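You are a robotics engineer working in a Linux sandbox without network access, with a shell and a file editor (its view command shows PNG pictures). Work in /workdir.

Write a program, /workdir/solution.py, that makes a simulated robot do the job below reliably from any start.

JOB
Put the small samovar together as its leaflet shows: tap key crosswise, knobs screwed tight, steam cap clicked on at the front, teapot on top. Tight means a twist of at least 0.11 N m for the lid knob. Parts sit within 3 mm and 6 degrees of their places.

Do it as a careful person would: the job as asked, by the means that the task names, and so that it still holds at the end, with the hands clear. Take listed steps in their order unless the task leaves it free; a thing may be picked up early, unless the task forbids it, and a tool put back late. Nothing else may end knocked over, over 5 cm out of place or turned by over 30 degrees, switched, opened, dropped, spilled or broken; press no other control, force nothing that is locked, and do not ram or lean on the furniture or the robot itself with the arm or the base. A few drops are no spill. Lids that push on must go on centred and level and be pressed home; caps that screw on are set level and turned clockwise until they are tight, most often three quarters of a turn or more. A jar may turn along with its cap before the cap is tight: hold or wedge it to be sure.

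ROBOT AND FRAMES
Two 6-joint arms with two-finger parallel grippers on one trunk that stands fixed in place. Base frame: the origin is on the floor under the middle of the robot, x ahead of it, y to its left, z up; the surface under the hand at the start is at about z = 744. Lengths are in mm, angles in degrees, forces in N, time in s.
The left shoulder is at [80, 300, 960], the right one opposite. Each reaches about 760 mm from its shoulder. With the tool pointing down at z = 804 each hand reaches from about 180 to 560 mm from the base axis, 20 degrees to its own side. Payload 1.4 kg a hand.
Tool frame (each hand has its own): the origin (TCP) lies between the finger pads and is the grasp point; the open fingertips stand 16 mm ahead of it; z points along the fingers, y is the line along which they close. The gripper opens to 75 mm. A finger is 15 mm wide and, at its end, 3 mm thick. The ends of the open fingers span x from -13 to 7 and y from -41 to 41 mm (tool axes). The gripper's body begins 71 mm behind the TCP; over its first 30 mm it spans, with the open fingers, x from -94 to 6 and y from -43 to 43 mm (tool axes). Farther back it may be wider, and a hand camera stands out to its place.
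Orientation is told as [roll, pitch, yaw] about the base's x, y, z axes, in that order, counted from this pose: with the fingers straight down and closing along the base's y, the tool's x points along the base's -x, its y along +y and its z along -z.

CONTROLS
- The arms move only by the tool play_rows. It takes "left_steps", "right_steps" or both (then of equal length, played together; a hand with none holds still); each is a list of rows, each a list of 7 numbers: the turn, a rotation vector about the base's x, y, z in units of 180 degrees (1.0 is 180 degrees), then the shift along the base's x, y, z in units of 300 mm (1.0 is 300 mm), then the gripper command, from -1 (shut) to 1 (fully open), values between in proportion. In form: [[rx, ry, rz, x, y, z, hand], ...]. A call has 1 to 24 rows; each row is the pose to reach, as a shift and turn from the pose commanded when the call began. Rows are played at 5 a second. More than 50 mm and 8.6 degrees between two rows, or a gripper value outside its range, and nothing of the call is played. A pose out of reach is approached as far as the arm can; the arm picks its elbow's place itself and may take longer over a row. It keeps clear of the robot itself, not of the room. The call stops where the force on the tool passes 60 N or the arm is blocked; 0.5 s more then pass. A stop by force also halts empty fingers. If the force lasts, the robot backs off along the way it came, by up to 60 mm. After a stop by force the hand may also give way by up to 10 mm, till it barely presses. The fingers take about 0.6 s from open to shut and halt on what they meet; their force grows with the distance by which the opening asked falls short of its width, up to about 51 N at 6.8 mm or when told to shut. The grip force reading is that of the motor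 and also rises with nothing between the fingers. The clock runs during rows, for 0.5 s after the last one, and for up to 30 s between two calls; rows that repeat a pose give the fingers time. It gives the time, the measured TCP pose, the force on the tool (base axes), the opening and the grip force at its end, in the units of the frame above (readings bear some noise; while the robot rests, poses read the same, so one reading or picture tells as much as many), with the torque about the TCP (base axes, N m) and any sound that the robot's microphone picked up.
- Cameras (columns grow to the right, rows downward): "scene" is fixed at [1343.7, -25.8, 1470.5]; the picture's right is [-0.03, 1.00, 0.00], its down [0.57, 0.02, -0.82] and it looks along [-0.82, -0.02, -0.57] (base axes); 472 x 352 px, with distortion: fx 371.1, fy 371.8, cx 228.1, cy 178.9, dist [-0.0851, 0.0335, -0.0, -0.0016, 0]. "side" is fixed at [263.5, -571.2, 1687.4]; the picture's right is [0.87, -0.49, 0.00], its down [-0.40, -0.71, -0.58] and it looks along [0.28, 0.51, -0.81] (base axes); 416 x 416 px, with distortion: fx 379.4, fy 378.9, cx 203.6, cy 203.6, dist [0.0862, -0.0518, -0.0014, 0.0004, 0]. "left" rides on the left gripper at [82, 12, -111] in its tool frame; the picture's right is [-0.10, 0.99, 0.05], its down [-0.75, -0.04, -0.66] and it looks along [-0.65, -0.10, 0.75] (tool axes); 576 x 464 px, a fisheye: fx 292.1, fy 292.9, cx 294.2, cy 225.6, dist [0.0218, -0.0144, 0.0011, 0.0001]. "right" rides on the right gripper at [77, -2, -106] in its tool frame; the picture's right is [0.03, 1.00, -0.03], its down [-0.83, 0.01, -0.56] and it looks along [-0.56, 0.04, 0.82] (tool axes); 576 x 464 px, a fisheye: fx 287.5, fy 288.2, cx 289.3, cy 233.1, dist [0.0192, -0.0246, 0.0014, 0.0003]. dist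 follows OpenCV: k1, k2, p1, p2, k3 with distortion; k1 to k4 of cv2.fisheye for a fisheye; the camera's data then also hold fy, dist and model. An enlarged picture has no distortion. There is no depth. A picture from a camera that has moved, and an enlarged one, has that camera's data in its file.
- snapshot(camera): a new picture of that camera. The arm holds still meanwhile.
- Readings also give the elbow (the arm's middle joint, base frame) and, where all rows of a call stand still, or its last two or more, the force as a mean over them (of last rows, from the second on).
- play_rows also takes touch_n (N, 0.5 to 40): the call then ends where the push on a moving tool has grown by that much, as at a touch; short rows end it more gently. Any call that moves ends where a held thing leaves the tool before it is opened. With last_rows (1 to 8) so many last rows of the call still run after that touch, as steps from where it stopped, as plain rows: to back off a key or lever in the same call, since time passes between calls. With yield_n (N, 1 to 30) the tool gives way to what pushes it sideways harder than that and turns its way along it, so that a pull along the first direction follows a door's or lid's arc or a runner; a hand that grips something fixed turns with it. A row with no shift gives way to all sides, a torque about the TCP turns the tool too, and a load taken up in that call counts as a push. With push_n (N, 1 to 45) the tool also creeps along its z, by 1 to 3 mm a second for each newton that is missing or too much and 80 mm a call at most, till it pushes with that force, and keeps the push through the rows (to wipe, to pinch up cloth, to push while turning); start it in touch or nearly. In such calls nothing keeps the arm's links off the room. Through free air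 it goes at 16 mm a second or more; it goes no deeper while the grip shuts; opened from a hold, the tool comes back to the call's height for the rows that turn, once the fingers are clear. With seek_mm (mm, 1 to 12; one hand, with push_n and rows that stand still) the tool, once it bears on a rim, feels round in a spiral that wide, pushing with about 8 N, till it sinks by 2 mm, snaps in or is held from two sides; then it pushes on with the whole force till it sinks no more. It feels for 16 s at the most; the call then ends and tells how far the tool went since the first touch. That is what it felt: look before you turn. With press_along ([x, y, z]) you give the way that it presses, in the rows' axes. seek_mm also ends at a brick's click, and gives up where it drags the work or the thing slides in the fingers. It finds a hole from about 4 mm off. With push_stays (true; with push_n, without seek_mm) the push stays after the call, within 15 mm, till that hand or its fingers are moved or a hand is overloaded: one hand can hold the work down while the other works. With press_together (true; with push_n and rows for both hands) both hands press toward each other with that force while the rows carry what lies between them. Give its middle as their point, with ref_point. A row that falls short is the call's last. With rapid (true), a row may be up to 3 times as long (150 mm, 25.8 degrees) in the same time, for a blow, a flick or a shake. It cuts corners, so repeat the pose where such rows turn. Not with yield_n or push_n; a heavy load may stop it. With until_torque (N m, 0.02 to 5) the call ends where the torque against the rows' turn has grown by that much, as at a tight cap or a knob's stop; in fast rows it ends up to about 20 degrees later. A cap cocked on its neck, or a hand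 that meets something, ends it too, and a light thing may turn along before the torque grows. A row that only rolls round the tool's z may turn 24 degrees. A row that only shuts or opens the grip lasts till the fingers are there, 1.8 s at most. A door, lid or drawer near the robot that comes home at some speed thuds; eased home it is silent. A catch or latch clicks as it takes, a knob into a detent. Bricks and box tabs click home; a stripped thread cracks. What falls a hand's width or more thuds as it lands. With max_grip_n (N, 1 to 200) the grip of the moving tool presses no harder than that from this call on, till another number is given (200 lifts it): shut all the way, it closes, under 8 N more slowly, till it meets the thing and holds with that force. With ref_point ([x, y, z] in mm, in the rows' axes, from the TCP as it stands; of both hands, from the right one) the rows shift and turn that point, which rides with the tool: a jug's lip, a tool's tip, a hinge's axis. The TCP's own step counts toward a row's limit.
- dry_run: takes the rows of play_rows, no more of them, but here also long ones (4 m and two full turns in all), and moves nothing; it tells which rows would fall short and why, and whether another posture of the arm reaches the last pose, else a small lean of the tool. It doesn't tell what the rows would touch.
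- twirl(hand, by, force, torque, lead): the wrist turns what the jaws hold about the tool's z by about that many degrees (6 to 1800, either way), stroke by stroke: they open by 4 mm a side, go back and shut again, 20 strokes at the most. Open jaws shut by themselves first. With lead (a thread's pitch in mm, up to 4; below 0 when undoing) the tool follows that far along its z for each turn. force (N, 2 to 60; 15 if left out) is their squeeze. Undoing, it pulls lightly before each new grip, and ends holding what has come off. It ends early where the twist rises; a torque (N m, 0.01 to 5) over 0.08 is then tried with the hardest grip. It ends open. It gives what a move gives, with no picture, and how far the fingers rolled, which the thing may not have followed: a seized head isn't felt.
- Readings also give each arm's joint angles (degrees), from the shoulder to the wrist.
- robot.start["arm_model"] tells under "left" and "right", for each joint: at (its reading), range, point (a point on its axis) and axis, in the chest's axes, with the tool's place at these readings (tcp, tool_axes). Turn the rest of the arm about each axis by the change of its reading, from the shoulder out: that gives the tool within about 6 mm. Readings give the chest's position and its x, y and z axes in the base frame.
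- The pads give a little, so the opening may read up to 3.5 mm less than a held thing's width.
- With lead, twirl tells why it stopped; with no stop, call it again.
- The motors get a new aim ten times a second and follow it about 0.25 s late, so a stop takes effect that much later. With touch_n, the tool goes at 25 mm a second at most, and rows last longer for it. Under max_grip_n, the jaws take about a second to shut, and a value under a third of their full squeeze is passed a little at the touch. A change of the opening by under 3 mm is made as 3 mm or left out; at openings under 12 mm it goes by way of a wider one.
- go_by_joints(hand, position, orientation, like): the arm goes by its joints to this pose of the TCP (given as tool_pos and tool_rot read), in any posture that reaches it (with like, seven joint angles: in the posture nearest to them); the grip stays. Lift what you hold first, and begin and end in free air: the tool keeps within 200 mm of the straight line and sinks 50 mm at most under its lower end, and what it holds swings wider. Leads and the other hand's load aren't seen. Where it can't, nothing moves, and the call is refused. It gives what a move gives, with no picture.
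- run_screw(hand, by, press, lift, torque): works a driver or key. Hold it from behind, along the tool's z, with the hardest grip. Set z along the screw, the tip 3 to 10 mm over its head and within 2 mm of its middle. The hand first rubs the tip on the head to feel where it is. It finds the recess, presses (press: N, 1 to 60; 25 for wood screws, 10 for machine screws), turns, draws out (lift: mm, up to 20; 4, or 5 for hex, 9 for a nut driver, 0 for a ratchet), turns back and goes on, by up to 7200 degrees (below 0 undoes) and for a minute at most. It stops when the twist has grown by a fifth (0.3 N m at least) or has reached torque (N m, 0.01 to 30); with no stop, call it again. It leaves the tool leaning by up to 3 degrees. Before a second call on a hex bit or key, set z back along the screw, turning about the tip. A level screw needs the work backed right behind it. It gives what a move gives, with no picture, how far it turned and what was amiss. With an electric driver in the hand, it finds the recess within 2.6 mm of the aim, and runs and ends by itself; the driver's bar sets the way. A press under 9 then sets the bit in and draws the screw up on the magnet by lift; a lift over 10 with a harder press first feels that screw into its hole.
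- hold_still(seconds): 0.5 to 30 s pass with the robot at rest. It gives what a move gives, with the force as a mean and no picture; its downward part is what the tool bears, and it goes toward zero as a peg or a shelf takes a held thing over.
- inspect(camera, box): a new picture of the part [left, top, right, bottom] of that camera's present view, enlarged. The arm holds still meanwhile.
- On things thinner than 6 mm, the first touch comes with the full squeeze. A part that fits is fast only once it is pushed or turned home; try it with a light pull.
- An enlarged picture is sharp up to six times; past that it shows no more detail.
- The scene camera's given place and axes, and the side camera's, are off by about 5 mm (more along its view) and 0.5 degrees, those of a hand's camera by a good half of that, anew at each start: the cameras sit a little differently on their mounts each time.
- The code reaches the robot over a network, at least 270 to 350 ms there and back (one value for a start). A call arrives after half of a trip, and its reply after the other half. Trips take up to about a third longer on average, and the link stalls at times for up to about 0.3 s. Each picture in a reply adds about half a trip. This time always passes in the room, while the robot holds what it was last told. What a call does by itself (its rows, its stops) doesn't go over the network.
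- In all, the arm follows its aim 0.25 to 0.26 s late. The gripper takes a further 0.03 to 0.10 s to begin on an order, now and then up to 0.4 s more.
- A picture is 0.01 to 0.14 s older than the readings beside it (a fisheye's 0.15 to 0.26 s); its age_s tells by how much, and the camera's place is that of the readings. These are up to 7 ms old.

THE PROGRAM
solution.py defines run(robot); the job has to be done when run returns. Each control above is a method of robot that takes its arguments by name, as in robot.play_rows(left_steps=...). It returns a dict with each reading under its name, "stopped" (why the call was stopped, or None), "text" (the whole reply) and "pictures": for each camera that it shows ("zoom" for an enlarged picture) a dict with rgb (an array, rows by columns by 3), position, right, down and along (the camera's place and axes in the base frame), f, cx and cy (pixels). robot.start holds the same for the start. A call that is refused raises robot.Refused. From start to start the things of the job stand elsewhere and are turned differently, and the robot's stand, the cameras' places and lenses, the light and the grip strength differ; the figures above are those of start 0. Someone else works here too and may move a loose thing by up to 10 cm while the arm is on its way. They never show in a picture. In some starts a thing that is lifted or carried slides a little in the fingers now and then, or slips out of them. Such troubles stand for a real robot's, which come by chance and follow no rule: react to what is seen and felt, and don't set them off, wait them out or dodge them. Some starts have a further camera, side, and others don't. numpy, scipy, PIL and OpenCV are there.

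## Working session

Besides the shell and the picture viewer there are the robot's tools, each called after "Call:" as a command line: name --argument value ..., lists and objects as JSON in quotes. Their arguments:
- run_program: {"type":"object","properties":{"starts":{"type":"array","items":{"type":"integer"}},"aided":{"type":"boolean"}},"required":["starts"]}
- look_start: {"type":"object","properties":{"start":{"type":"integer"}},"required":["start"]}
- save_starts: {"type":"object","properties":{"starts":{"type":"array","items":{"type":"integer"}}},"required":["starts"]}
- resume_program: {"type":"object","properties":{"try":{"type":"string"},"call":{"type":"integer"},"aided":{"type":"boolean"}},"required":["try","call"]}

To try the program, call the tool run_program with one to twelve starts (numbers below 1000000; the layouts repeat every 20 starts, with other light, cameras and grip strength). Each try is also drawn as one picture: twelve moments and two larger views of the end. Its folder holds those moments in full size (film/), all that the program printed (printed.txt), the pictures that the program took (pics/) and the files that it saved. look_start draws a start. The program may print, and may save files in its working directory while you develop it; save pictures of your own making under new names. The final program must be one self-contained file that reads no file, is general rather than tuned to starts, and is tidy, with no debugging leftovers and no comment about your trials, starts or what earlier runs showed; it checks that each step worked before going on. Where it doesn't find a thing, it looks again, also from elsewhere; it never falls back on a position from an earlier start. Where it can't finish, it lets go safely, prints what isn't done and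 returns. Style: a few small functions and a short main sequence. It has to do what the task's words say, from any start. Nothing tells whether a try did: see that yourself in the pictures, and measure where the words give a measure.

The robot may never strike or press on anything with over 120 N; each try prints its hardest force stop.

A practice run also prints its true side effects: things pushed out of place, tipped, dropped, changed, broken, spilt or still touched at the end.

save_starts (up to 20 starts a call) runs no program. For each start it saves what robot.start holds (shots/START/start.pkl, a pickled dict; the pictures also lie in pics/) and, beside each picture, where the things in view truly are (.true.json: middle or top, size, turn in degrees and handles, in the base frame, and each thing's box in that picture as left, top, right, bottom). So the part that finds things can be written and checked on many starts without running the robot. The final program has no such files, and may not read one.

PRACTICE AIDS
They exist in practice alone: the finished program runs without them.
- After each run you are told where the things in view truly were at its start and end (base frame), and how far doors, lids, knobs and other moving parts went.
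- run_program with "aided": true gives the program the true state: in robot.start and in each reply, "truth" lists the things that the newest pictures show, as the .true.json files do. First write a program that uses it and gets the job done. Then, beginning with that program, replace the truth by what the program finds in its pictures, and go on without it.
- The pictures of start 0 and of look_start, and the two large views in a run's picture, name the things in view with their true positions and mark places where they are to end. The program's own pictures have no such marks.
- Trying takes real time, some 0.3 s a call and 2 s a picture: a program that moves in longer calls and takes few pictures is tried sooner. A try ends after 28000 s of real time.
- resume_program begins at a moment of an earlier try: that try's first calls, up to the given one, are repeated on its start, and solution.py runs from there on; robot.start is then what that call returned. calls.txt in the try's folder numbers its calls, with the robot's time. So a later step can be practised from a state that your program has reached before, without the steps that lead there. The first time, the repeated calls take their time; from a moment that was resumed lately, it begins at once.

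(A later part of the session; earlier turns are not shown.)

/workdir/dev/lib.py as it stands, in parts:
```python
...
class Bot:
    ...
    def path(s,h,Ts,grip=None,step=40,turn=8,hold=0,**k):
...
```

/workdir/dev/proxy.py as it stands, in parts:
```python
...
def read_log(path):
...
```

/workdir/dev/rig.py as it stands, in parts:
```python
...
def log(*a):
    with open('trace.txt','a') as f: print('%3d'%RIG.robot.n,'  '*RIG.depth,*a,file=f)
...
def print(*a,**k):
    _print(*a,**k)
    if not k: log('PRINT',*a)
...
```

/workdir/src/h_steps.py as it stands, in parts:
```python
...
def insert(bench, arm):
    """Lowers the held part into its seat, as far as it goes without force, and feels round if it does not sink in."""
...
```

Call:
run_program --starts '[0,4,7,9,12,15]' --aided true

```text
start 0: the program ran to its end; ended at 748 s after 299 calls; force stops 0; side effects: none; picture: runs/023_start0/film.png
truly, at the start (base frame, mm): small samovar middle [527.0, -11.0, 843.0], turned -101.0 degrees; tap key middle [468.0, 226.0, 781.0], turned -64.0 degrees; small samovar lid middle [633.0, 226.0, 769.0], turned 46.0 degrees; samovar crown middle [596.0, -220.0, 772.0], turned 166.0 degrees; spotted teapot middle [445.0, -308.0, 783.0], turned 128.0 degrees; spotted teapot lid middle [536.0, -271.0, 768.0], turned 12.0 degrees; lid knob middle [537.0, 381.0, 764.0], turned 166.0 degrees; lid knob middle [503.0, 326.0, 764.0], turned 84.0 degrees; steam cap middle [367.0, -210.0, 762.0], turned 10.0 degrees; teapot board middle [466.0, -268.0, 750.0], turned -94.0 degrees; samovar lid board middle [570.0, 275.0, 759.0], turned -109.0 degrees; orange t-shirt middle [518.0, -563.0, 775.0], its own corners (two of the hem, then the upper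 outer ends) [[512.0, -642.0, 745.0], [514.0, -569.0, 745.0], [623.0, -529.0, 745.0], [434.0, -606.0, 745.0]], the middle of its top edge [553.0, -483.0, 749.0], 21% lying open
truly, at the end (base frame, mm): small samovar middle [527.0, -10.0, 843.0], turned -104.0 degrees; tap key middle [468.0, 226.0, 781.0], turned -64.0 degrees; small samovar lid middle [560.0, -18.0, 905.0], turned -105.0 degrees; samovar crown middle [560.0, -18.0, 940.0], turned -138.0 degrees; spotted teapot middle [482.0, -246.0, 783.0], turned 128.0 degrees; spotted teapot lid middle [536.0, -271.0, 768.0], turned 12.0 degrees; lid knob middle [536.0, 379.0, 764.0], turned -105.0 degrees; lid knob middle [505.0, 325.0, 764.0], turned -5.0 degrees; steam cap middle [514.0, -6.0, 912.0], turned 13.0 degrees; orange t-shirt middle [518.0, -563.0, 775.0], its own corners (two of the hem, then the upper outer ends) [[512.0, -642.0, 745.0], [514.0, -569.0, 745.0], [623.0, -529.0, 745.0], [434.0, -606.0, 745.0]], the middle of its top edge [553.0, -483.0, 749.0], 21% lying open
crown: it is not to be seen from close by
teapot: it is not to be seen over its seat
teapot: it is not to be seen over its seat
teapot: enough
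Giving up enough
Not done: tap key, lid knob 1, lid knob 2, teapot, teapot lid

start 4: the program ran to its end; ended at 646 s after 265 calls; force stops 0; side effects: none; picture: runs/023_start4/film.png
truly, at the start (base frame, mm): small samovar middle [412.0, -231.0, 832.0], turned -101.0 degrees; tap key middle [315.0, 17.0, 772.0], turned -110.0 degrees; small samovar lid middle [461.0, 8.0, 758.0], turned -74.0 degrees; samovar crown middle [395.0, -425.0, 761.0], turned -163.0 degrees; spotted teapot middle [237.0, -468.0, 772.0], turned -39.0 degrees; spotted teapot lid middle [337.0, -542.0, 757.0], turned -96.0 degrees; lid knob middle [341.0, 126.0, 753.0], turned -49.0 degrees; lid knob middle [308.0, 65.0, 753.0], turned 78.0 degrees; steam cap middle [193.0, -379.0, 751.0], turned -151.0 degrees; teapot board middle [272.0, -463.0, 739.0], turned -108.0 degrees; samovar lid board middle [412.0, 47.0, 748.0], turned -106.0 degrees
truly, at the end (base frame, mm): small samovar middle [413.0, -230.0, 832.0], turned -101.0 degrees; tap key middle [315.0, 17.0, 772.0], turned -110.0 degrees; small samovar lid middle [445.0, -237.0, 894.0], turned -101.0 degrees; samovar crown middle [446.0, -236.0, 929.0], turned -139.0 degrees; spotted teapot middle [449.0, -238.0, 971.0], turned -102.0 degrees; spotted teapot lid middle [450.0, -237.0, 1009.0], turned -45.0 degrees; lid knob middle [343.0, 128.0, 753.0], turned 42.0 degrees; lid knob middle [311.0, 65.0, 753.0], turned -11.0 degrees; steam cap middle [398.0, -227.0, 902.0], turned -20.0 degrees; orange t-shirt middle [275.0, -757.0, 765.0], its own corners (two of the hem, then the upper outer ends) [[259.0, -835.0, 734.0], [269.0, -763.0, 734.0], [383.0, -735.0, 734.0], [186.0, -790.0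, 734.0]], the middle of its top edge [318.0, -682.0, 738.0], 21% lying open; teapot board middle [273.0, -462.0, 739.0], turned -108.0 degrees
teapot lid: the teapot is not where it was
Not done: tap key, lid knob 1, lid knob 2

start 7: the program ran to its end; ended at 380 s after 152 calls; force stops 1, the hardest at 134 N; side effects: none; picture: runs/023_start7/film.png
truly, at the start (base frame, mm): small samovar middle [367.0, -39.0, 843.0], turned -79.0 degrees; tap key middle [324.0, 175.0, 781.0], turned 24.0 degrees; small samovar lid middle [478.0, 247.0, 768.0], turned -15.0 degrees; samovar crown middle [479.0, -227.0, 771.0], turned -111.0 degrees; spotted teapot middle [355.0, -268.0, 782.0], turned -103.0 degrees; spotted teapot lid middle [498.0, -299.0, 767.0], turned -90.0 degrees; lid knob middle [329.0, 312.0, 764.0], turned -44.0 degrees; lid knob middle [308.0, 262.0, 770.0], turned 151.0 degrees; steam cap middle [317.0, -190.0, 762.0], turned 83.0 degrees; teapot board middle [389.0, -263.0, 749.0], turned -89.0 degrees; orange t-shirt middle [453.0, -548.0, 775.0], its own corners (two of the hem, then the upper outer ends) [[460.0, -627.0, 745.0], [450.0, -556.0, 744.0], [551.0, -497.0, 744.0], [378.0, -605.0, 744.0]], the middle of its top edge [474.0, -464.0, 748.0], 21% lying open; samovar leaflet middle [728.0, -192.0, 876.0], turned -102.0 degrees; samovar lid board middle [393.0, 258.0, 758.0], turned -89.0 degrees
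truly, at the end (base frame, mm): small samovar middle [368.0, -38.0, 843.0], turned -75.0 degrees; tap key middle [324.0, 175.0, 781.0], turned 24.0 degrees; small samovar lid middle [399.0, -28.0, 904.0], turned -70.0 degrees; samovar crown middle [479.0, -227.0, 771.0], turned -111.0 degrees; spotted teapot middle [355.0, -268.0, 782.0], turned -103.0 degrees; spotted teapot lid middle [498.0, -299.0, 767.0], turned -90.0 degrees; lid knob middle [331.0, 314.0, 763.0], turned 45.0 degrees; lid knob middle [308.0, 262.0, 770.0], turned 151.0 degrees; steam cap middle [207.0, -186.0, 752.0], turned 122.0 degrees; orange t-shirt middle [453.0, -548.0, 775.0], its own corners (two of the hem, then the upper outer ends) [[460.0, -627.0, 745.0], [450.0, -556.0, 744.0], [551.0, -497.0, 744.0], [378.0, -605.0, 744.0]], the middle of its top edge [474.0, -464.0, 748.0], 21% lying open
steam cap: the right arm was stopped (stopped in row 11 (right hand): the force on the tool passed its limit at 134 N (the readings are from after the stop); the commanded pose is now the measured one)
steam cap: it is not to be seen on its seat
steam cap: enough
Giving up enough
Not done: tap key, lid knob 1, lid knob 2, steam cap, crown, teapot, teapot lid

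start 9: the program ran to its end; ended at 566 s after 241 calls; force stops 0; side effects: none; picture: runs/023_start9/film.png
truly, at the start (base frame, mm): small samovar middle [391.0, -86.0, 830.0], turned 90.0 degrees; tap key middle [325.0, 96.0, 768.0], turned 100.0 degrees; small samovar lid middle [503.0, 169.0, 755.0], turned 69.0 degrees; samovar crown middle [404.0, -325.0, 758.0], turned -111.0 degrees; spotted teapot middle [276.0, -352.0, 769.0], turned -111.0 degrees; spotted teapot lid middle [396.0, -402.0, 754.0], turned -123.0 degrees; lid knob middle [348.0, 232.0, 751.0], turned -57.0 degrees; lid knob middle [334.0, 192.0, 757.0], turned -90.0 degrees; steam cap middle [221.0, -250.0, 749.0], turned 23.0 degrees; teapot board middle [296.0, -349.0, 736.0], turned -103.0 degrees; samovar lid board middle [424.0, 161.0, 745.0], turned -103.0 degrees; samovar leaflet middle [689.0, -312.0, 863.0], turned -96.0 degrees
truly, at the end (base frame, mm): small samovar middle [393.0, -87.0, 830.0], turned 87.0 degrees; tap key middle [325.0, 96.0, 768.0], turned 100.0 degrees; small samovar lid middle [361.0, -86.0, 891.0], turned 88.0 degrees; samovar crown middle [357.0, -386.0, 768.0], turned 114.0 degrees; spotted teapot middle [276.0, -352.0, 769.0], turned -111.0 degrees; spotted teapot lid middle [399.0, -404.0, 754.0], turned -123.0 degrees; lid knob middle [350.0, 233.0, 751.0], turned 31.0 degrees; lid knob middle [334.0, 192.0, 757.0], turned -90.0 degrees; steam cap middle [409.0, -87.0, 899.0], turned -30.0 degrees; orange t-shirt middle [300.0, -628.0, 762.0], its own corners (two of the hem, then the upper outer ends) [[287.0, -706.0, 732.0], [294.0, -634.0, 732.0], [407.0, -602.0, 731.0], [213.0, -664.0, 731.0]], the middle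 of its top edge [340.0, -551.0, 735.0], 21% lying open; teapot board middle [296.0, -349.0, 736.0], turned -103.0 degrees
crown: it has slipped out of the fingers
crown: it is nowhere to be seen
crown: enough
Giving up enough
Not done: tap key, lid knob 1, lid knob 2, crown, teapot, teapot lid

start 12: the program ran to its end; ended at 405 s after 174 calls; force stops 0; side effects: none; picture: runs/023_start12/film.png
truly, at the start (base frame, mm): small samovar middle [466.0, -224.0, 839.0], turned -90.0 degrees; tap key middle [402.0, -57.0, 778.0], turned 59.0 degrees; small samovar lid middle [615.0, -53.0, 765.0], turned -166.0 degrees; samovar crown middle [558.0, -496.0, 768.0], turned 74.0 degrees; spotted teapot middle [419.0, -495.0, 779.0], turned -122.0 degrees; spotted teapot lid middle [487.0, -427.0, 764.0], turned 154.0 degrees; lid knob middle [428.0, 78.0, 760.0], turned 80.0 degrees; lid knob middle [454.0, 11.0, 766.0], turned -121.0 degrees; steam cap middle [387.0, -374.0, 758.0], turned 58.0 degrees; teapot board middle [435.0, -479.0, 746.0], turned -129.0 degrees; orange t-shirt middle [404.0, -753.0, 772.0], its own corners (two of the hem, then the upper outer ends) [[392.0, -832.0, 741.0], [399.0, -760.0, 741.0], [511.0, -727.0, 741.0], [317.0, -790.0, 741.0]], the middle of its top edge [444.0, -677.0, 745.0], 21% lying open
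truly, at the end (base frame, mm): small samovar middle [463.0, -230.0, 839.0], turned -90.0 degrees; tap key middle [402.0, -57.0, 778.0], turned 59.0 degrees; small samovar lid middle [495.0, -230.0, 901.0], turned -62.0 degrees; samovar crown middle [558.0, -496.0, 768.0], turned 74.0 degrees; spotted teapot middle [419.0, -495.0, 779.0], turned -122.0 degrees; spotted teapot lid middle [487.0, -427.0, 764.0], turned 154.0 degrees; lid knob middle [425.0, 78.0, 760.0], turned 172.0 degrees; lid knob middle [454.0, 11.0, 766.0], turned -121.0 degrees; steam cap middle [387.0, -374.0, 758.0], turned 58.0 degrees; orange t-shirt middle [404.0, -753.0, 772.0], its own corners (two of the hem, then the upper outer ends) [[392.0, -832.0, 741.0], [399.0, -760.0, 741.0], [511.0, -727.0, 741.0], [317.0, -790.0, 741.0]], the middle of its top edge [444.0, -677.0, 745.0], 21% lying open; teapot board middle [435.0, -479.0, 746.0], turned -129.0 degrees
lid: it does not sit straight
lid: the fingers have met something
lid: enough
Giving up enough
Not done: tap key, lid, lid knob 1, lid knob 2, steam cap, crown, teapot, teapot lid

start 15: the program ran to its end; ended at 537 s after 222 calls; force stops 0; side effects: none; picture: runs/023_start15/film.png
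truly, at the start (base frame, mm): small samovar middle [435.0, 30.0, 848.0], turned -85.0 degrees; tap key middle [275.0, 298.0, 786.0], turned -109.0 degrees; small samovar lid middle [456.0, 344.0, 773.0], turned 109.0 degrees; samovar crown middle [498.0, -205.0, 776.0], turned -52.0 degrees; spotted teapot middle [387.0, -202.0, 787.0], turned -25.0 degrees; spotted teapot lid middle [304.0, -236.0, 772.0], turned 170.0 degrees; lid knob middle [274.0, 416.0, 775.0], turned -151.0 degrees; lid knob middle [283.0, 361.0, 775.0], turned -25.0 degrees; steam cap middle [303.0, -167.0, 767.0], turned 26.0 degrees; samovar lid board middle [380.0, 330.0, 763.0], turned -92.0 degrees; teapot board middle [412.0, -201.0, 754.0], turned -92.0 degrees; orange t-shirt middle [485.0, -494.0, 780.0], its own corners (two of the hem, then the upper outer ends) [[495.0, -572.0, 750.0], [482.0, -501.0, 750.0], [581.0, -438.0, 749.0], [412.0, -553.0, 749.0]], the middle of its top edge [503.0, -409.0, 753.0], 21% lying open; samovar leaflet middle [730.0, -116.0, 881.0], turned -74.0 degrees
truly, at the end (base frame, mm): small samovar middle [436.0, 26.0, 848.0], turned -83.0 degrees; tap key middle [275.0, 298.0, 786.0], turned -109.0 degrees; small samovar lid middle [467.0, 30.0, 909.0], turned -100.0 degrees; samovar crown middle [498.0, -205.0, 776.0], turned -52.0 degrees; spotted teapot middle [387.0, -202.0, 787.0], turned -25.0 degrees; spotted teapot lid middle [304.0, -236.0, 772.0], turned 170.0 degrees; lid knob middle [274.0, 416.0, 775.0], turned -151.0 degrees; lid knob middle [283.0, 361.0, 775.0], turned -25.0 degrees; steam cap middle [303.0, -167.0, 767.0], turned 26.0 degrees; orange t-shirt middle [485.0, -494.0, 780.0], its own corners (two of the hem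, then the upper outer ends) [[495.0, -572.0, 750.0], [482.0, -501.0, 750.0], [581.0, -438.0, 749.0], [412.0, -553.0, 749.0]], the middle of its top edge [503.0, -409.0, 753.0], 21% lying open
lid: it does not sit straight
lid: it does not sit straight
lid: enough
Giving up enough
Not done: tap key, lid, lid knob 1, lid knob 2, steam cap, crown, teapot, teapot lid
```

```bash
cd /workdir; grep -h "time " runs/023_start0/trace.txt; for s in 0 4 7 9; do echo "--- $s"; awk '/plan_press/{p=1} /checkpoint steam cap done|withdrawn/{p=0} p' runs/023_start$s/trace.txt | grep -v " see \|settle\|play r [0-9][0-9].*Mz [-0-9.]*$\|play l [0-9][0-9].*Mz [-0-9.]*$" | cut -c1-230; done
```

```text
 83  time 208.1 real 235 cpu 19
181  time 464.6 real 601 cpu 29
235  time 592.6 real 723 cpu 43
--- 0
119    plan_press steam cap right lean 30.0 cost 6.0 
120    play r 5 [2.3 8.9 -0.3 -2.0 5.9 -21.3]  g33 -> open 32.5 F [-2.1 -1.6 -1.1] Mz 0.06
122    MISFIT steam cap [-1.6 -0.2 3.3 0.0] true 514 -8 913 y17 t0 / 561 -18 905 y-102 t0 / 528 -12 843 y-101 t0
123    play r 3 [6.5 2.7 -43.7 -0.2 -0.1 0.0]  g33 -> open 32.5 F [8.8 7.2 4.8] Mz 0.00
128    play r 1 [0.0 0.0 0.0 0.0 0.0 0.0] {'max_grip_n': 200.0} g0 -> open 17.8 F [-1.3 -0.7 0.2] Mz 0.00
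129    push [-1.0 -1.5 -2.8 -0.1] F [-0.7 -1.6 6.7] Mz 0.0 513 -11 913 y16 t0 | 560 -19 905 y-100 t0 | 528 -12 843 y-101 t0
130    play r 21 [-15.1 -10.8 -26.5 -3.0 4.9 0.0]  g0 -> open 17.8 F [-3.9 -0.3 11.4] Mz -0.01 heard: snap
130    push [-2.0 -2.0 -5.1 -0.1] F [-3.9 -0.3 11.4] Mz -0.01 513 -11 912 y16 t0 | 560 -19 905 y-100 t0 | 528 -12 843 y-101 t0
131    push [-3.0 -2.4 -7.1 -0.1] F [-2.5 -0.1 16.2] Mz -0.01 513 -11 912 y17 t0 | 560 -19 905 y-100 t0 | 528 -12 843 y-101 t0
132    push [-4.7 -3.4 -10.5 0.0] F [-2.0 0.3 23.4] Mz -0.01 513 -11 912 y17 t0 | 560 -19 905 y-100 t0 | 528 -12 843 y-101 t0
133    push [-5.5 -3.6 -16.8 -0.0] F [-3.8 -1.2 27.1] Mz -0.03 513 -11 912 y18 t0 | 560 -19 905 y-100 t0 | 528 -12 843 y-101 t0
134    push [-5.7 -3.8 -18.7 0.2] F [-1.2 1.5 33.4] Mz 0.02 513 -11 912 y18 t0 | 560 -19 905 y-100 t0 | 528 -12 843 y-101 t0
135    push [-6.5 -4.3 -22.3 -0.2] F [-1.2 0.6 38.1] Mz 0.04 513 -11 912 y19 t0 | 560 -19 905 y-100 t0 | 528 -12 843 y-101 t0
136    play r 22 [87.0 60.9 103.6 15.2 -24.7 0.0]  g0 -> open 17.8 F [2.8 4.0 11.8] Mz -0.06 heard: pop
137    play r 8 [30.3 21.2 36.1 5.3 -8.6 0.0]  g0 -> open 17.8 F [-2.6 -4.0 2.2] Mz 0.02
138    play r 1 [0.0 0.0 0.0 0.0 0.0 0.0]  g33 -> open 32.6 F [-1.2 -1.9 2.6] Mz 0.01 heard: snap
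139    play r 8 [2.4 6.9 34.7 1.2 -2.8 -0.3]  g33 -> open 32.6 F [-10.2 -8.1 -4.4] Mz -0.07
142    MISFIT steam cap [-1.5 -0.1 1.8 0.0] true 511 -11 912 y20 t0 / 558 -18 905 y-98 t0 / 528 -12 843 y-101 t0
144    MISFIT lid [-2.1 0.5 0.7 2.6] true 558 -18 905 y-98 t0 / 528 -12 843 y-101 t0 / 528 -12 843 y-101 t0
144    plan_turn lid right lean 40.0 cost 1.6 
145    play r 5 [45.5 -17.6 1.2 3.8 -10.2 23.7]  g33 -> open 32.6 F [-2.3 -0.6 -1.4] Mz -0.06
146    play r 1 [0.0 0.0 0.0 0.0 0.0 0.0]  g63 -> open 62.7 F [1.3 1.0 0.2] Mz -0.01
148    MISFIT lid [-1.9 0.0 0.6 2.7] true 558 -18 905 y-98 t0 / 528 -12 843 y-101 t0 / 528 -12 843 y-101 t0
149    play r 3 [9.7 5.7 -42.0 0.2 -0.0 0.1]  g63 -> open 62.7 F [1.3 -0.1 1.7] Mz 0.01
154    play r 1 [0.0 0.0 0.0 0.0 0.0 0.0] {'max_grip_n': 30.0} g0 -> open 47.8 F [-2.5 -1.3 0.2] Mz 0.00
156    play r 2 [0.5 -0.2 -0.8 -0.1 -0.3 0.2]  g0 -> open 48.3 F [-2.6 -1.0 0.1] Mz 0.02
157    play r 1 [0.0 0.0 0.0 0.0 0.0 0.0]  g63 -> open 63.4 F [-0.5 -0.3 -0.2] Mz -0.01
158    play r 4 [-0.4 2.7 16.2 0.4 -1.1 -0.2]  g63 -> open 63.4 F [5.7 2.0 0.5] Mz 0.09
161    MISFIT lid [0.2 0.0 0.5 8.2] true 559 -18 905 y-96 t0 / 527 -10 843 y-104 t0 / 527 -10 843 y-104 t0
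161    plan_turn lid right lean 40.0 cost 1.6 
162    play r 2 [1.8 -2.6 0.9 0.1 0.4 4.8]  g63 -> open 63.4 F [-2.5 -2.0 -2.3] Mz -0.06
164    MISFIT lid [0.4 0.1 0.3 8.2] true 559 -18 905 y-96 t0 / 527 -10 843 y-104 t0 / 527 -10 843 y-104 t0
165    play r 3 [8.8 4.8 -42.2 0.1 0.0 -0.1]  g63 -> open 63.4 F [-2.9 -2.1 0.1] Mz -0.05
174    play r 1 [0.0 0.0 0.0 0.0 0.0 0.0] {'max_grip_n': 30.0} g0 -> open 47.8 F [-0.9 0.4 0.0] Mz 0.03
176    play r 2 [0.0 0.0 0.4 0.2 -0.1 -0.2]  g0 -> open 47.7 F [-1.8 -1.9 0.0] Mz 0.08
177    play r 1 [0.0 0.0 0.0 0.0 0.0 0.0]  g63 -> open 62.6 F [-2.1 -0.9 -0.5] Mz 0.01
178    play r 4 [-0.3 3.0 16.5 0.5 -1.1 -0.4]  g63 -> open 62.6 F [7.8 3.5 1.9] Mz 0.08
181    MISFIT lid [0.5 -0.5 0.6 -1.3] true 560 -18 905 y-105 t0 / 527 -10 843 y-104 t0 / 527 -10 843 y-104 t0
--- 4
112    plan_press steam cap right lean 15.0 cost 1.4 
115    MISFIT steam cap [-1.3 -0.4 3.7 0.0] true 399 -227 903 y-19 t0 / 446 -236 894 y-101 t0 / 413 -230 832 y-101 t0
116    play r 3 [6.8 -1.7 -44.9 -0.4 -0.1 -2.9]  g33 -> open 32.5 F [3.2 1.5 2.3] Mz 0.05
121    play r 1 [0.0 0.0 0.0 0.0 0.0 0.0] {'max_grip_n': 200.0} g0 -> open 17.4 F [-0.4 -1.0 -0.3] Mz 0.06
122    push [-0.8 -0.4 -1.0 -0.1] F [-2.5 -1.3 6.8] Mz 0.02 398 -227 903 y-20 t0 | 445 -237 894 y-101 t0 | 413 -230 832 y-101 t0
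123    push [-0.6 -1.3 -1.6 -0.1] F [-1.8 -0.6 12.8] Mz 0.03 398 -227 903 y-20 t0 | 445 -237 894 y-101 t0 | 413 -230 832 y-101 t0
124    push [-0.9 -1.5 -2.5 -0.2] F [-2.4 -0.2 19.0] Mz -0.01 398 -227 903 y-20 t0 | 445 -237 894 y-101 t0 | 413 -230 832 y-101 t0
125    push [-1.2 -1.4 -3.6 -0.2] F [-3.1 -1.1 22.7] Mz -0.01 398 -228 903 y-20 t0 | 445 -237 894 y-101 t0 | 413 -230 832 y-101 t0
126    push [-3.5 -1.8 -8.5 -0.1] F [-1.1 0.7 27.0] Mz -0.01 398 -228 902 y-20 t0 | 445 -237 894 y-101 t0 | 413 -230 832 y-101 t0
127    push [-3.7 -1.9 -9.4 -0.1] F [-4.4 0.4 31.5] Mz -0.02 398 -228 902 y-20 t0 | 445 -237 894 y-101 t0 | 413 -230 832 y-101 t0
128    play r 17 [-9.7 -3.0 -9.3 -0.7 2.4 -0.0]  g0 -> open 17.4 F [-2.9 1.2 36.6] Mz 0.03 heard: snap
128    push [-4.4 -1.9 -11.3 -0.4] F [-2.9 1.2 36.6] Mz 0.03 398 -227 901 y-20 t0 | 445 -237 894 y-101 t0 | 413 -230 832 y-101 t0
130    play r 1 [0.0 0.0 0.0 0.0 0.0 0.0]  g33 -> open 32.5 F [0.4 -0.2 0.5] Mz 0.00
131    play r 6 [8.2 4.5 27.3 0.2 -2.3 -0.1]  g33 -> open 32.5 F [-3.9 -1.2 -1.3] Mz 0.02
134    MISFIT steam cap [-1.3 -0.0 2.3 0.0] true 398 -227 902 y-20 t0 / 445 -237 894 y-101 t0 / 413 -230 832 y-101 t0
136    MISFIT lid [-0.4 0.1 0.9 0.1] true 445 -237 894 y-101 t0 / 413 -230 832 y-101 t0 / 413 -230 832 y-101 t0
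--- 7
103    plan_press steam cap right lean 15.0 cost 1.8 
104    play r 4 [1.7 -4.5 2.0 -1.1 1.3 20.3]  g33 -> open 32.4 F [0.9 0.6 0.8] Mz -0.03
106    MISFIT steam cap [-0.8 -0.9 3.5 0.0] true 354 -42 913 y71 t0 / 400 -33 904 y-79 t0 / 367 -39 843 y-79 t0
107    play r 3 [3.5 0.3 -43.9 0.1 -0.0 0.9]  g33 -> open 32.4 F [4.5 5.8 2.2] Mz -0.05
112    play r 1 [0.0 0.0 0.0 0.0 0.0 0.0] {'max_grip_n': 200.0} g0 -> open 17.6 F [-0.2 0.3 -0.7] Mz 0.00
113    push [0.2 -0.2 -1.3 -0.0] F [-1.2 -0.3 6.6] Mz 0.02 354 -42 913 y68 t0 | 400 -33 904 y-79 t0 | 367 -39 843 y-79 t0
114    push [0.1 -0.4 -1.9 -0.2] F [-2.2 -2.5 11.9] Mz 0.02 354 -42 913 y68 t1 | 400 -33 904 y-79 t0 | 367 -39 843 y-79 t0
115    push [0.3 -0.9 -2.4 -0.1] F [-1.9 -0.3 18.6] Mz -0.06 354 -42 913 y68 t0 | 400 -33 904 y-79 t0 | 367 -39 843 y-79 t0
116    play r 18 [-6.2 -6.7 -13.2 -2.0 2.0 -0.0]  g0 -> open 17.6 F [-1.4 -0.5 22.7] Mz -0.01 heard: snap
116    push [-0.5 -1.7 -5.8 0.0] F [-1.4 -0.5 22.7] Mz -0.01 353 -42 912 y65 t0 | 400 -33 904 y-79 t0 | 367 -39 843 y-79 t0
117    push [-1.7 -2.1 -11.1 -0.2] F [-3.6 -1.1 25.5] Mz 0.02 353 -42 912 y63 t0 | 400 -33 904 y-79 t0 | 367 -39 843 y-79 t0
118    push [-1.4 -2.7 -15.6 0.1] F [-1.2 0.8 31.0] Mz 0.02 353 -42 912 y62 t0 | 400 -33 904 y-79 t0 | 367 -39 843 y-79 t0
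119    push [-1.6 -2.9 -16.1 -0.1] F [-1.8 -0.3 36.4] Mz 0.0 353 -42 912 y62 t0 | 400 -33 904 y-79 t0 | 367 -39 843 y-79 t0
120    TROUBLE the right arm was stopped (stopped in row 11 (right hand): the force on the tool passed its limit at 134 N (the readings are from after the stop); the commanded pose is now the measured one) stopped in row 11 (right
120    PRINT steam cap: the right arm was stopped (stopped in row 11 (right hand): the force on the tool passed its limit at 134 N (the readings are from after the stop); the commanded pose is now the measured one)
134    plan_press steam cap right lean 15.0 cost 2.1 
135    play r 16 [125.9 560.6 -64.2 2.9 11.0 100.2]  g0 -> open 17.6 F [-6.9 -4.8 -4.4] Mz -0.03 stops so far: 1, the hardest at 134 N
136    play r 1 [0.0 0.0 0.0 0.0 0.0 0.0]  g33 -> open 32.8 F [-0.7 -1.8 -1.2] Mz -0.04 heard: thud stops so far: 1, the hardest at 134 N
138    PRINT steam cap: it is not to be seen on its seat
--- 9
138    plan_press steam cap right lean 10.0 cost 2.2 
139    play r 2 [-0.1 -1.3 -0.1 -0.4 0.1 4.0]  g33 -> open 32.9 F [1.2 2.2 0.4] Mz -0.05
141    MISFIT steam cap [-1.2 -0.3 3.8 0.0] true 410 -86 900 y-28 t0 / 361 -85 891 y89 t0 / 393 -87 830 y87 t0
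142    play r 3 [3.8 1.3 -44.2 0.1 0.0 1.2]  g33 -> open 32.9 F [0.8 1.3 1.2] Mz -0.01
148    play r 1 [0.0 0.0 0.0 0.0 0.0 0.0] {'max_grip_n': 200.0} g0 -> open 17.9 F [-1.7 -2.1 -0.4] Mz 0.00
149    push [-1.5 -0.1 -2.3 -0.1] F [2.0 0.8 8.4] Mz -0.05 409 -87 900 y-30 t1 | 361 -86 891 y88 t0 | 393 -87 830 y87 t0
150    push [-2.4 -0.1 -3.3 0.0] F [0.0 -0.5 11.2] Mz 0.01 409 -87 900 y-30 t1 | 361 -86 891 y88 t0 | 393 -87 830 y87 t0
151    push [-3.0 -0.0 -4.7 0.0] F [-0.3 -0.4 16.2] Mz 0.03 409 -87 900 y-30 t0 | 361 -86 891 y88 t0 | 393 -87 830 y87 t0
152    play r 18 [-10.7 -5.3 -13.5 -1.6 3.0 0.0]  g0 -> open 17.8 F [0.6 -0.6 20.5] Mz -0.01 heard: snap
152    push [-4.5 -0.2 -7.7 0.2] F [0.6 -0.6 20.5] Mz -0.01 409 -87 899 y-30 t0 | 361 -86 891 y88 t0 | 393 -87 830 y87 t0
153    push [-5.6 -0.5 -9.7 0.0] F [2.2 -0.7 26.4] Mz 0.0 409 -87 899 y-30 t0 | 361 -86 891 y88 t0 | 393 -87 830 y87 t0
154    push [-6.7 -1.0 -13.6 0.0] F [1.0 -0.6 30.2] Mz 0.01 409 -87 899 y-30 t0 | 361 -86 891 y88 t0 | 393 -87 830 y87 t0
155    push [-7.0 -0.9 -14.8 0.1] F [-0.7 -1.2 35.4] Mz -0.01 409 -87 899 y-30 t0 | 361 -86 891 y88 t0 | 393 -87 830 y87 t0
157    play r 1 [0.0 0.0 0.0 0.0 0.0 0.0]  g33 -> open 32.8 F [1.1 0.6 2.4] Mz -0.02
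158    play r 6 [7.9 4.9 25.4 0.7 -2.3 -0.3]  g33 -> open 32.8 F [-3.7 -2.5 -1.7] Mz 0.01
161    MISFIT steam cap [-1.3 -0.7 2.6 0.0] true 409 -87 899 y-30 t0 / 361 -86 891 y88 t0 / 393 -87 830 y87 t0
163    MISFIT lid [0.5 -0.3 0.1 1.2] true 361 -86 891 y88 t0 / 393 -87 830 y87 t0 / 393 -87 830 y87 t0
```

```bash
cd /workdir && python - <<'E'
import sys; sys.path.insert(0,'dev')
from proxy import read_log
import numpy as np
np.set_printoptions(precision=1,suppress=True,linewidth=200)
for s,a,b in((7,112,123),(0,128,138)):
  for e in read_log(f'runs/023_start{s}/log.pks'):
    if e['call']=='play_rows' and a<=e['n']<=b and 'right_steps' in e['args']:
        r=np.array(e['args']['right_steps']); st=e['st']
        print(e['n'],len(r),np.r_[r[-1,3:6]*300,r[-1,:3]*180],st['right_tool_pos'],st['right_joint angles'],st['right_force'],st['time_s'])
E
```

```text
112 1 [0. 0. 0. 0. 0. 0.] [354.1, -49.9, 927.7] [41.0, 23.5, 0.0, 87.2, 56.8, 94.6, 12.0] [-0.2, 0.3, -0.7] 283.5
113 19 [ -6.4  -6.6 -18.7  -2.7   2.7  -0.1] [354.3, -50.1, 926.4] [41.0, 23.7, 0.0, 87.2, 56.7, 94.8, 12.1] [-1.2, -0.3, 6.6] 288.3
114 18 [ -5.3  -6.  -14.3  -2.    2.   -0.1] [354.2, -50.3, 925.8] [41.0, 23.8, 0.0, 87.2, 56.7, 94.8, 12.2] [-2.2, -2.5, 11.9] 292.7
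115 18 [ -5.8  -6.3 -13.7  -2.    2.   -0.1] [354.4, -50.8, 925.3] [40.9, 23.8, 0.0, 87.3, 56.7, 94.8, 12.0] [-1.9, -0.3, 18.6] 297.2
116 18 [ -6.2  -6.7 -13.2  -2.    2.   -0. ] [353.6, -51.6, 922.1] [41.0, 24.2, 0.0, 87.4, 56.7, 94.8, 12.0] [-1.4, -0.5, 22.7] 301.7
117 18 [ -6.6  -7.  -12.6  -2.    2.   -0. ] [352.3, -52.1, 916.9] [41.0, 24.7, 0.0, 87.9, 56.4, 94.9, 12.2] [-3.6, -1.1, 25.5] 306.1
118 18 [ -7.   -7.3 -12.   -2.    2.   -0. ] [352.6, -52.7, 912.4] [40.9, 25.2, 0.0, 88.1, 56.1, 94.8, 11.8] [-1.2, 0.8, 31.0] 310.6
119 18 [ -7.4  -7.6 -11.3  -2.    2.   -0. ] [352.4, -52.9, 912.0] [41.0, 25.4, 0.0, 88.0, 56.2, 95.0, 12.1] [-1.8, -0.3, 36.4] 315.1
120 16 [ 42.8  45.3  81.1  13.1 -13.4   0.3] [355.5, -50.6, 924.6] [41.0, 23.5, 0.0, 87.9, 55.8, 94.9, 11.6] [-1.6, -1.8, 0.3] 318.2
121 5 [ 3.1  5.4 19.9  0.5 -1.2 -0.2] [355.5, -48.0, 938.2] [41.3, 23.6, 0.0, 84.7, 58.9, 95.2, 12.1] [-1.4, -1.3, -0.8] 320.1
122 24 [-9.3 -8.4 50.6 -0.5  1.1  0.2] [347.6, -54.8, 990.4] [41.2, 22.3, 0.0, 74.6, 71.2, 94.9, 12.2] [5.3, 4.6, 4.0] 325.8
123 16 [-124.9 -563.9   65.4   -2.5  -10.   -95.3] [221.3, -616.2, 1055.0] [-62.1, 10.1, 0.0, 76.4, 71.8, 92.9, 3.9] [-2.3, 7.7, -5.5] 329.8
128 1 [0. 0. 0. 0. 0. 0.] [506.7, -8.4, 927.0] [35.4, 44.6, 0.0, 56.9, 51.0, 103.9, 25.7] [-1.3, -0.7, 0.2] 321.8
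129 24 [-19.3 -13.9 -38.7  -4.3   6.8   0.1] [505.7, -9.9, 924.2] [35.3, 44.6, 0.0, 57.4, 51.0, 103.8, 25.6] [-0.7, -1.6, 6.7] 327.5
130 21 [-15.1 -10.8 -26.5  -3.    4.9   0. ] [504.7, -10.4, 921.8] [35.3, 45.0, 0.0, 57.1, 51.4, 103.8, 25.6] [-3.9, -0.3, 11.4] 332.5
131 21 [-16.4 -11.6 -24.2  -3.    4.9  -0. ] [503.7, -10.8, 919.8] [35.4, 45.0, 0.0, 57.3, 51.6, 103.9, 25.7] [-2.5, -0.1, 16.2] 337.7
132 21 [-17.5 -12.2 -21.9  -3.    4.9  -0.1] [502.0, -11.8, 916.4] [35.4, 45.4, 0.0, 57.3, 51.9, 103.9, 25.7] [-2.0, 0.3, 23.4] 342.7
133 20 [-18.3 -12.7 -19.4  -3.    4.9  -0.1] [501.3, -12.0, 910.0] [35.4, 45.8, 0.0, 57.9, 51.4, 103.8, 25.7] [-3.8, -1.2, 27.1] 347.6
134 20 [-19.  -13.  -17.   -3.    4.9  -0.1] [501.1, -12.2, 908.1] [35.5, 45.7, 0.0, 58.5, 51.0, 103.8, 25.5] [-1.2, 1.5, 33.4] 352.5
135 20 [-19.5 -13.2 -14.5  -3.    4.9  -0.2] [500.3, -12.7, 904.5] [35.3, 46.2, 0.0, 58.2, 51.3, 103.5, 26.0] [-1.2, 0.6, 38.1] 357.4
136 22 [ 87.   60.9 103.6  15.2 -24.7   0. ] [503.3, -12.5, 919.4] [35.2, 44.2, 0.0, 58.9, 50.4, 103.7, 26.1] [2.8, 4.0, 11.8] 362.6
137 8 [30.3 21.2 36.1  5.3 -8.6  0. ] [504.0, -10.3, 921.5] [35.4, 44.5, 0.0, 57.9, 50.8, 103.8, 25.9] [-2.6, -4.0, 2.2] 365.1
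138 1 [0. 0. 0. 0. 0. 0.] [504.7, -10.8, 922.0] [35.4, 44.5, 0.0, 57.9, 50.9, 104.0, 25.9] [-1.2, -1.9, 2.6] 366.4
```

```bash
cd /workdir && for s in 12 15; do echo "--- $s"; awk '/checkpoint lid seated/{p=1} /withdrawn/{p=0} p' runs/023_start$s/trace.txt | head -42 | cut -c1-200; done
```

```text
--- 12
 65    === checkpoint lid seated
 66      see r samovar 0.46/327 off [-7.4 1.4 -5.8] slack [-0.1 -1.0 -1.0 -0.5] err[-1.1 7.2 1.6] yaw1 tilt0/0
 67      see r lid 0.62/364 off [-7.2 1.4 -5.8] slack [-0.1 -1.0 -0.9 -0.4] err[-1.7 6.9 -3.8] yaw1 tilt0/0
 67    MISFIT lid [0.9 0.2 0.3 -5.0] true 499 -223 901 y-95 t0 / 466 -224 839 y-90 t0 / 466 -224 839 y-90 t0
 67    plan_turn lid right lean 15.0 cost 0.9 
 68    play r 11 [-2.1 21.3 4.9 -17.5 19.8 -63.5]  g63 -> open 63.4 F [-5.1 -2.7 -2.2] Mz 0.03
 69      see r samovar 0.50/312 off [-8.4 3.3 -4.9] slack [-0.1 -1.0 -0.9 -0.4] err[-1.1 7.1 1.6] yaw1 tilt0/0
 70      see r lid 0.62/391 off [-8.4 3.3 -4.9] slack [-0.1 -1.1 -0.9 -0.4] err[-1.8 7.3 -3.3] yaw1 tilt0/0
 70    MISFIT lid [0.7 0.7 0.8 -5.2] true 499 -223 901 y-95 t0 / 466 -224 839 y-90 t0 / 466 -224 839 y-90 t0
 71    play r 3 [4.3 -1.0 -44.1 -0.1 0.2 -0.1]  g63 -> open 63.4 F [11.0 1.3 2.5] Mz 0.01
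 72    settle r x1 left [0.2 -0.5 0.3 -0.1 -0.1 -0.2] sag [0.4 0.5 1.4] 
 73    see r lid 0.59/367 off [-8.6 4.1 -4.8] slack [-0.1 -1.1 -0.9 -0.3] err[-1.8 7.3 -3.3] yaw1 tilt0/0
 74    play r 15 [0.4 -0.8 -2.1 0.0 -0.0 -0.1]  g63 -> open 63.4 F [-0.5 0.0 -0.8] Mz 0.02
 75    settle r x1 left [0.7 -0.4 1.2 0.0 -0.3 -0.0] sag [0.4 0.5 1.4] 
 76    play r 1 [0.0 0.0 0.0 0.0 0.0 0.0] {'max_grip_n': 30.0} g0 -> open 48.0 F [11.2 1.8 1.3] Mz 0.02
 78    settle r x2 left [0.8 0.0 0.7 0.1 -0.1 0.1] sag [0.9 0.9 1.8] 
 79    play r 2 [-0.8 -0.0 -0.7 -0.1 0.1 -0.1]  g0 -> open 47.4 F [2.8 1.2 1.5] Mz -0.01
 80    play r 1 [0.0 0.0 0.0 0.0 0.0 0.0]  g63 -> open 63.4 F [2.3 0.6 0.8] Mz 0.02
 81    play r 4 [5.5 2.9 15.4 -0.2 -1.2 -0.1]  g63 -> open 63.4 F [-11.0 -3.2 -2.7] Mz 0.05
 82    play r 24 [-11.8 -3.6 54.2 0.2 1.1 0.2]  g63 -> open 63.4 F [-2.1 0.4 -1.4] Mz -0.04
 83      see r samovar 0.54/306 off [-8.7 3.6 -4.9] slack [-0.1 -1.1 -0.9 -0.3] err[-1.1 6.2 1.6] yaw1 tilt0/0
 84      see r lid 0.62/383 off [-8.7 3.6 -4.9] slack [-0.1 -1.1 -0.9 -0.3] err[-1.9 7.1 -3.3] yaw0 tilt0/0
 84    MISFIT lid [-0.3 0.4 0.8 -3.6] true 498 -223 901 y-93 t0 / 466 -223 839 y-90 t0 / 466 -223 839 y-90 t0
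 84    plan_turn lid right lean 15.0 cost 0.9 
 85    play r 2 [-0.3 0.9 1.7 0.0 -0.1 -3.4]  g63 -> open 63.4 F [8.8 1.3 2.8] Mz 0.11
 86      see r samovar 0.52/301 off [-9.0 3.3 -4.8] slack [-0.1 -1.1 -0.9 -0.3] err[-1.1 6.2 1.6] yaw1 tilt0/0
 87      see r lid 0.63/391 off [-8.9 3.3 -4.8] slack [-0.1 -1.1 -0.9 -0.3] err[-2.0 7.2 -3.3] yaw0 tilt0/0
 87    MISFIT lid [-0.4 0.5 0.8 -3.6] true 498 -223 901 y-93 t0 / 466 -223 839 y-90 t0 / 466 -223 839 y-90 t0
 88    play r 3 [3.6 0.8 -43.9 -0.0 0.0 0.0]  g63 -> open 63.4 F [-5.4 -0.6 -0.3] Mz -0.02
 89    settle r x1 left [-0.7 -0.8 -0.7 0.1 0.1 -0.0] sag [0.9 0.9 1.8] 
 90    see r lid 0.62/367 off [-9.3 4.4 -4.8] slack [-0.1 -1.1 -0.9 -0.3] err[-2.0 7.2 -3.3] yaw0 tilt0/0
 91    play r 15 [0.7 -1.0 -2.0 0.0 0.0 -0.2]  g63 -> open 63.4 F [0.1 -0.7 1.1] Mz -0.01
 93    settle r x2 left [-0.4 0.6 1.1 0.1 0.1 0.0] sag [-0.1 -0.1 -0.4] 
 94    play r 1 [0.0 0.0 0.0 0.0 0.0 0.0] {'max_grip_n': 30.0} g0 -> open 48.0 F [-0.1 -0.3 -0.6] Mz -0.01
 95    settle r x1 left [0.4 0.7 0.6 0.1 -0.1 0.1] sag [-0.1 -0.1 -0.4] 
 96    play r 2 [-0.4 -0.7 -0.6 -0.1 0.1 -0.1]  g0 -> open 47.4 F [-0.9 -0.2 0.0] Mz 0.01
 97    play r 1 [0.0 0.0 0.0 0.0 0.0 0.0]  g63 -> open 63.4 F [0.5 0.5 1.0] Mz -0.01
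 98    play r 4 [5.3 2.4 15.3 -0.2 -1.2 -0.2]  g63 -> open 63.4 F [-7.6 -2.2 -1.1] Mz 0.09
 99    play r 24 [-12.1 -3.9 54.2 0.2 1.1 0.1]  g63 -> open 63.4 F [3.1 0.6 1.7] Mz 0.00
100      see r samovar 0.49/303 off [-9.0 3.5 -4.8] slack [-0.1 -1.1 -0.9 -0.3] err[-1.1 7.1 1.6] yaw0 tilt0/0
101      see r lid 0.62/387 off [-9.0 3.5 -4.8] slack [-0.1 -1.1 -0.9 -0.3] err[-1.5 6.9 -3.2] yaw0 tilt0/0
101    MISFIT lid [-0.9 -0.7 0.8 -5.9] true 497 -224 901 y-95 t0 / 466 -224 839 y-89 t0 / 466 -224 839 y-89 t0
--- 15
 66    === checkpoint lid seated
 67      see l samovar 0.48/289 off [1.1 -2.6 -5.5] slack [0.2 1.9 -0.7 4.6] err[-3.8 -1.2 0.7] yaw0 tilt0/0
 68      see l lid 0.56/357 off [1.3 -2.7 -5.4] slack [0.2 2.0 -0.7 4.6] err[-4.5 0.6 -3.5] yaw1 tilt0/0
 68    MISFIT lid [-0.1 -0.0 0.5 5.0] true 467 31 909 y-81 t0 / 435 30 848 y-85 t0 / 435 30 848 y-85 t0
 68    plan_turn lid left lean 25.0 cost 1.1 
 69    play l 10 [-14.6 -21.8 3.5 12.0 10.1 64.8]  g63 -> open 63.2 F [3.2 -2.0 1.9] Mz -0.10
 70      see l samovar 0.48/325 off [0.5 -1.8 -5.0] slack [0.2 2.0 -0.7 4.6] err[-3.8 -1.3 0.7] yaw0 tilt0/0
 71      see l lid 0.63/380 off [0.6 -2.0 -4.9] slack [0.2 2.0 -0.8 4.6] err[-4.9 0.4 -3.4] yaw1 tilt0/0
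 71    MISFIT lid [-0.5 -0.3 0.6 4.6] true 467 31 909 y-81 t0 / 435 30 848 y-85 t0 / 435 30 848 y-85 t0
 72    play l 3 [6.1 -4.4 -43.6 -0.0 0.1 -0.2]  g63 -> open 63.2 F [0.9 -0.6 0.9] Mz 0.01
 73    settle l x1 left [-0.7 0.0 0.1 0.1 0.0 0.0] sag [-0.2 -0.9 1.3] 
 74    see l lid 0.59/361 off [1.2 -3.1 -5.1] slack [0.2 2.1 -0.8 4.7] err[-4.9 0.4 -3.4] yaw1 tilt0/0
 75    play l 15 [-0.1 0.6 -1.7 -0.2 -0.0 0.0]  g63 -> open 63.2 F [2.1 0.8 -0.4] Mz 0.02
 76    settle l x1 left [0.5 -0.2 0.9 0.1 0.0 0.2] sag [-0.2 -0.9 1.3] 
 77    play l 1 [0.0 0.0 0.0 0.0 0.0 0.0] {'max_grip_n': 30.0} g0 -> open 47.9 F [-1.5 1.4 0.1] Mz -0.02
 78    settle l x1 left [0.4 -0.5 0.1 -0.1 0.1 -0.0] sag [-0.2 -0.9 1.3] 
 79    play l 2 [-0.4 0.5 -0.1 0.1 -0.1 0.0]  g0 -> open 47.2 F [-0.2 -0.2 0.1] Mz -0.03
 80    play l 1 [0.0 0.0 0.0 0.0 0.0 0.0]  g63 -> open 63.2 F [1.5 -0.9 0.2] Mz 0.03
 81    play l 4 [4.5 -0.5 16.5 -0.8 -0.8 -0.2]  g63 -> open 63.2 F [-5.9 2.0 -1.9] Mz 0.01
 82    play l 24 [-14.4 7.7 52.2 0.8 0.8 0.3]  g63 -> open 63.2 F [-1.8 0.8 -0.2] Mz 0.02
 83      see l samovar 0.49/316 off [0.3 -3.4 -5.0] slack [0.2 2.1 -0.8 4.7] err[-3.8 -1.3 0.7] yaw0 tilt0/0
 84      see l lid 0.64/378 off [0.4 -3.5 -5.0] slack [0.2 2.1 -0.8 4.7] err[-5.4 0.1 -3.5] yaw1 tilt0/0
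 84    MISFIT lid [-0.1 -0.6 0.5 4.4] true 468 31 909 y-81 t0 / 435 30 848 y-85 t0 / 435 30 848 y-85 t0
 84    plan_turn lid left lean 25.0 cost 1.1 
 85    play l 2 [1.1 -2.0 -0.4 -0.1 0.4 4.8]  g63 -> open 63.2 F [-1.3 1.0 -0.3] Mz -0.06
 86      see l samovar 0.48/320 off [0.6 -2.9 -4.7] slack [0.2 2.1 -0.8 4.7] err[-3.8 -1.2 0.7] yaw0 tilt0/0
 87      see l lid 0.63/378 off [0.7 -2.9 -4.7] slack [0.2 2.1 -0.8 4.7] err[-5.4 0.0 -3.4] yaw1 tilt0/0
 87    MISFIT lid [-0.0 -0.6 0.6 4.4] true 468 31 909 y-81 t0 / 435 30 848 y-85 t0 / 435 30 848 y-85 t0
 88    play l 3 [5.4 -4.0 -43.5 0.0 0.0 -0.0]  g63 -> open 63.2 F [6.9 -4.2 2.7] Mz -0.04
 89    settle l x1 left [-0.9 0.3 -0.6 0.2 -0.1 0.1] sag [-0.2 -0.9 1.3] 
 90    see l lid 0.59/363 off [1.3 -3.7 -4.9] slack [0.2 2.1 -0.9 4.7] err[-5.4 0.0 -3.4] yaw1 tilt0/0
 91    play l 15 [-0.2 0.5 -1.7 -0.1 -0.0 -0.1]  g63 -> open 63.2 F [-3.0 1.9 -0.4] Mz 0.01
 93    settle l x2 left [-0.6 0.7 -0.2 0.2 -0.0 -0.1] sag [-0.3 -1.2 0.4] 
 94    play l 1 [0.0 0.0 0.0 0.0 0.0 0.0] {'max_grip_n': 30.0} g0 -> open 48.1 F [1.4 -1.5 1.5] Mz 0.03
 96    settle l x2 left [0.6 -0.7 0.5 -0.1 -0.1 -0.1] sag [0.5 -1.1 0.5] 
 97    play l 2 [-0.6 0.7 -0.5 0.1 0.1 0.1]  g0 -> open 47.2 F [-2.9 1.2 -0.4] Mz 0.00
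 98    play l 1 [0.0 0.0 0.0 0.0 0.0 0.0]  g63 -> open 63.2 F [-1.9 1.0 -1.4] Mz 0.00
 99    play l 4 [4.2 -0.6 16.5 -0.8 -0.8 -0.3]  g63 -> open 63.2 F [-9.0 5.2 -4.0] Mz 0.06
100    play l 24 [-14.6 7.6 52.3 0.8 0.8 0.2]  g63 -> open 63.2 F [-0.3 0.2 0.2] Mz 0.00
101      see l samovar 0.48/316 off [0.7 -3.2 -4.9] slack [0.2 2.1 -0.9 4.7] err[-3.8 -1.2 0.7] yaw0 tilt0/0
102      see l lid 0.63/377 off [0.7 -3.1 -4.9] slack [0.2 2.1 -0.9 4.7] err[-4.8 0.4 -3.4] yaw0 tilt0/0
102    MISFIT lid [0.5 -0.2 0.6 5.1] true 468 31 909 y-80 t0 / 435 30 848 y-85 t0 / 435 30 848 y-85 t0
```

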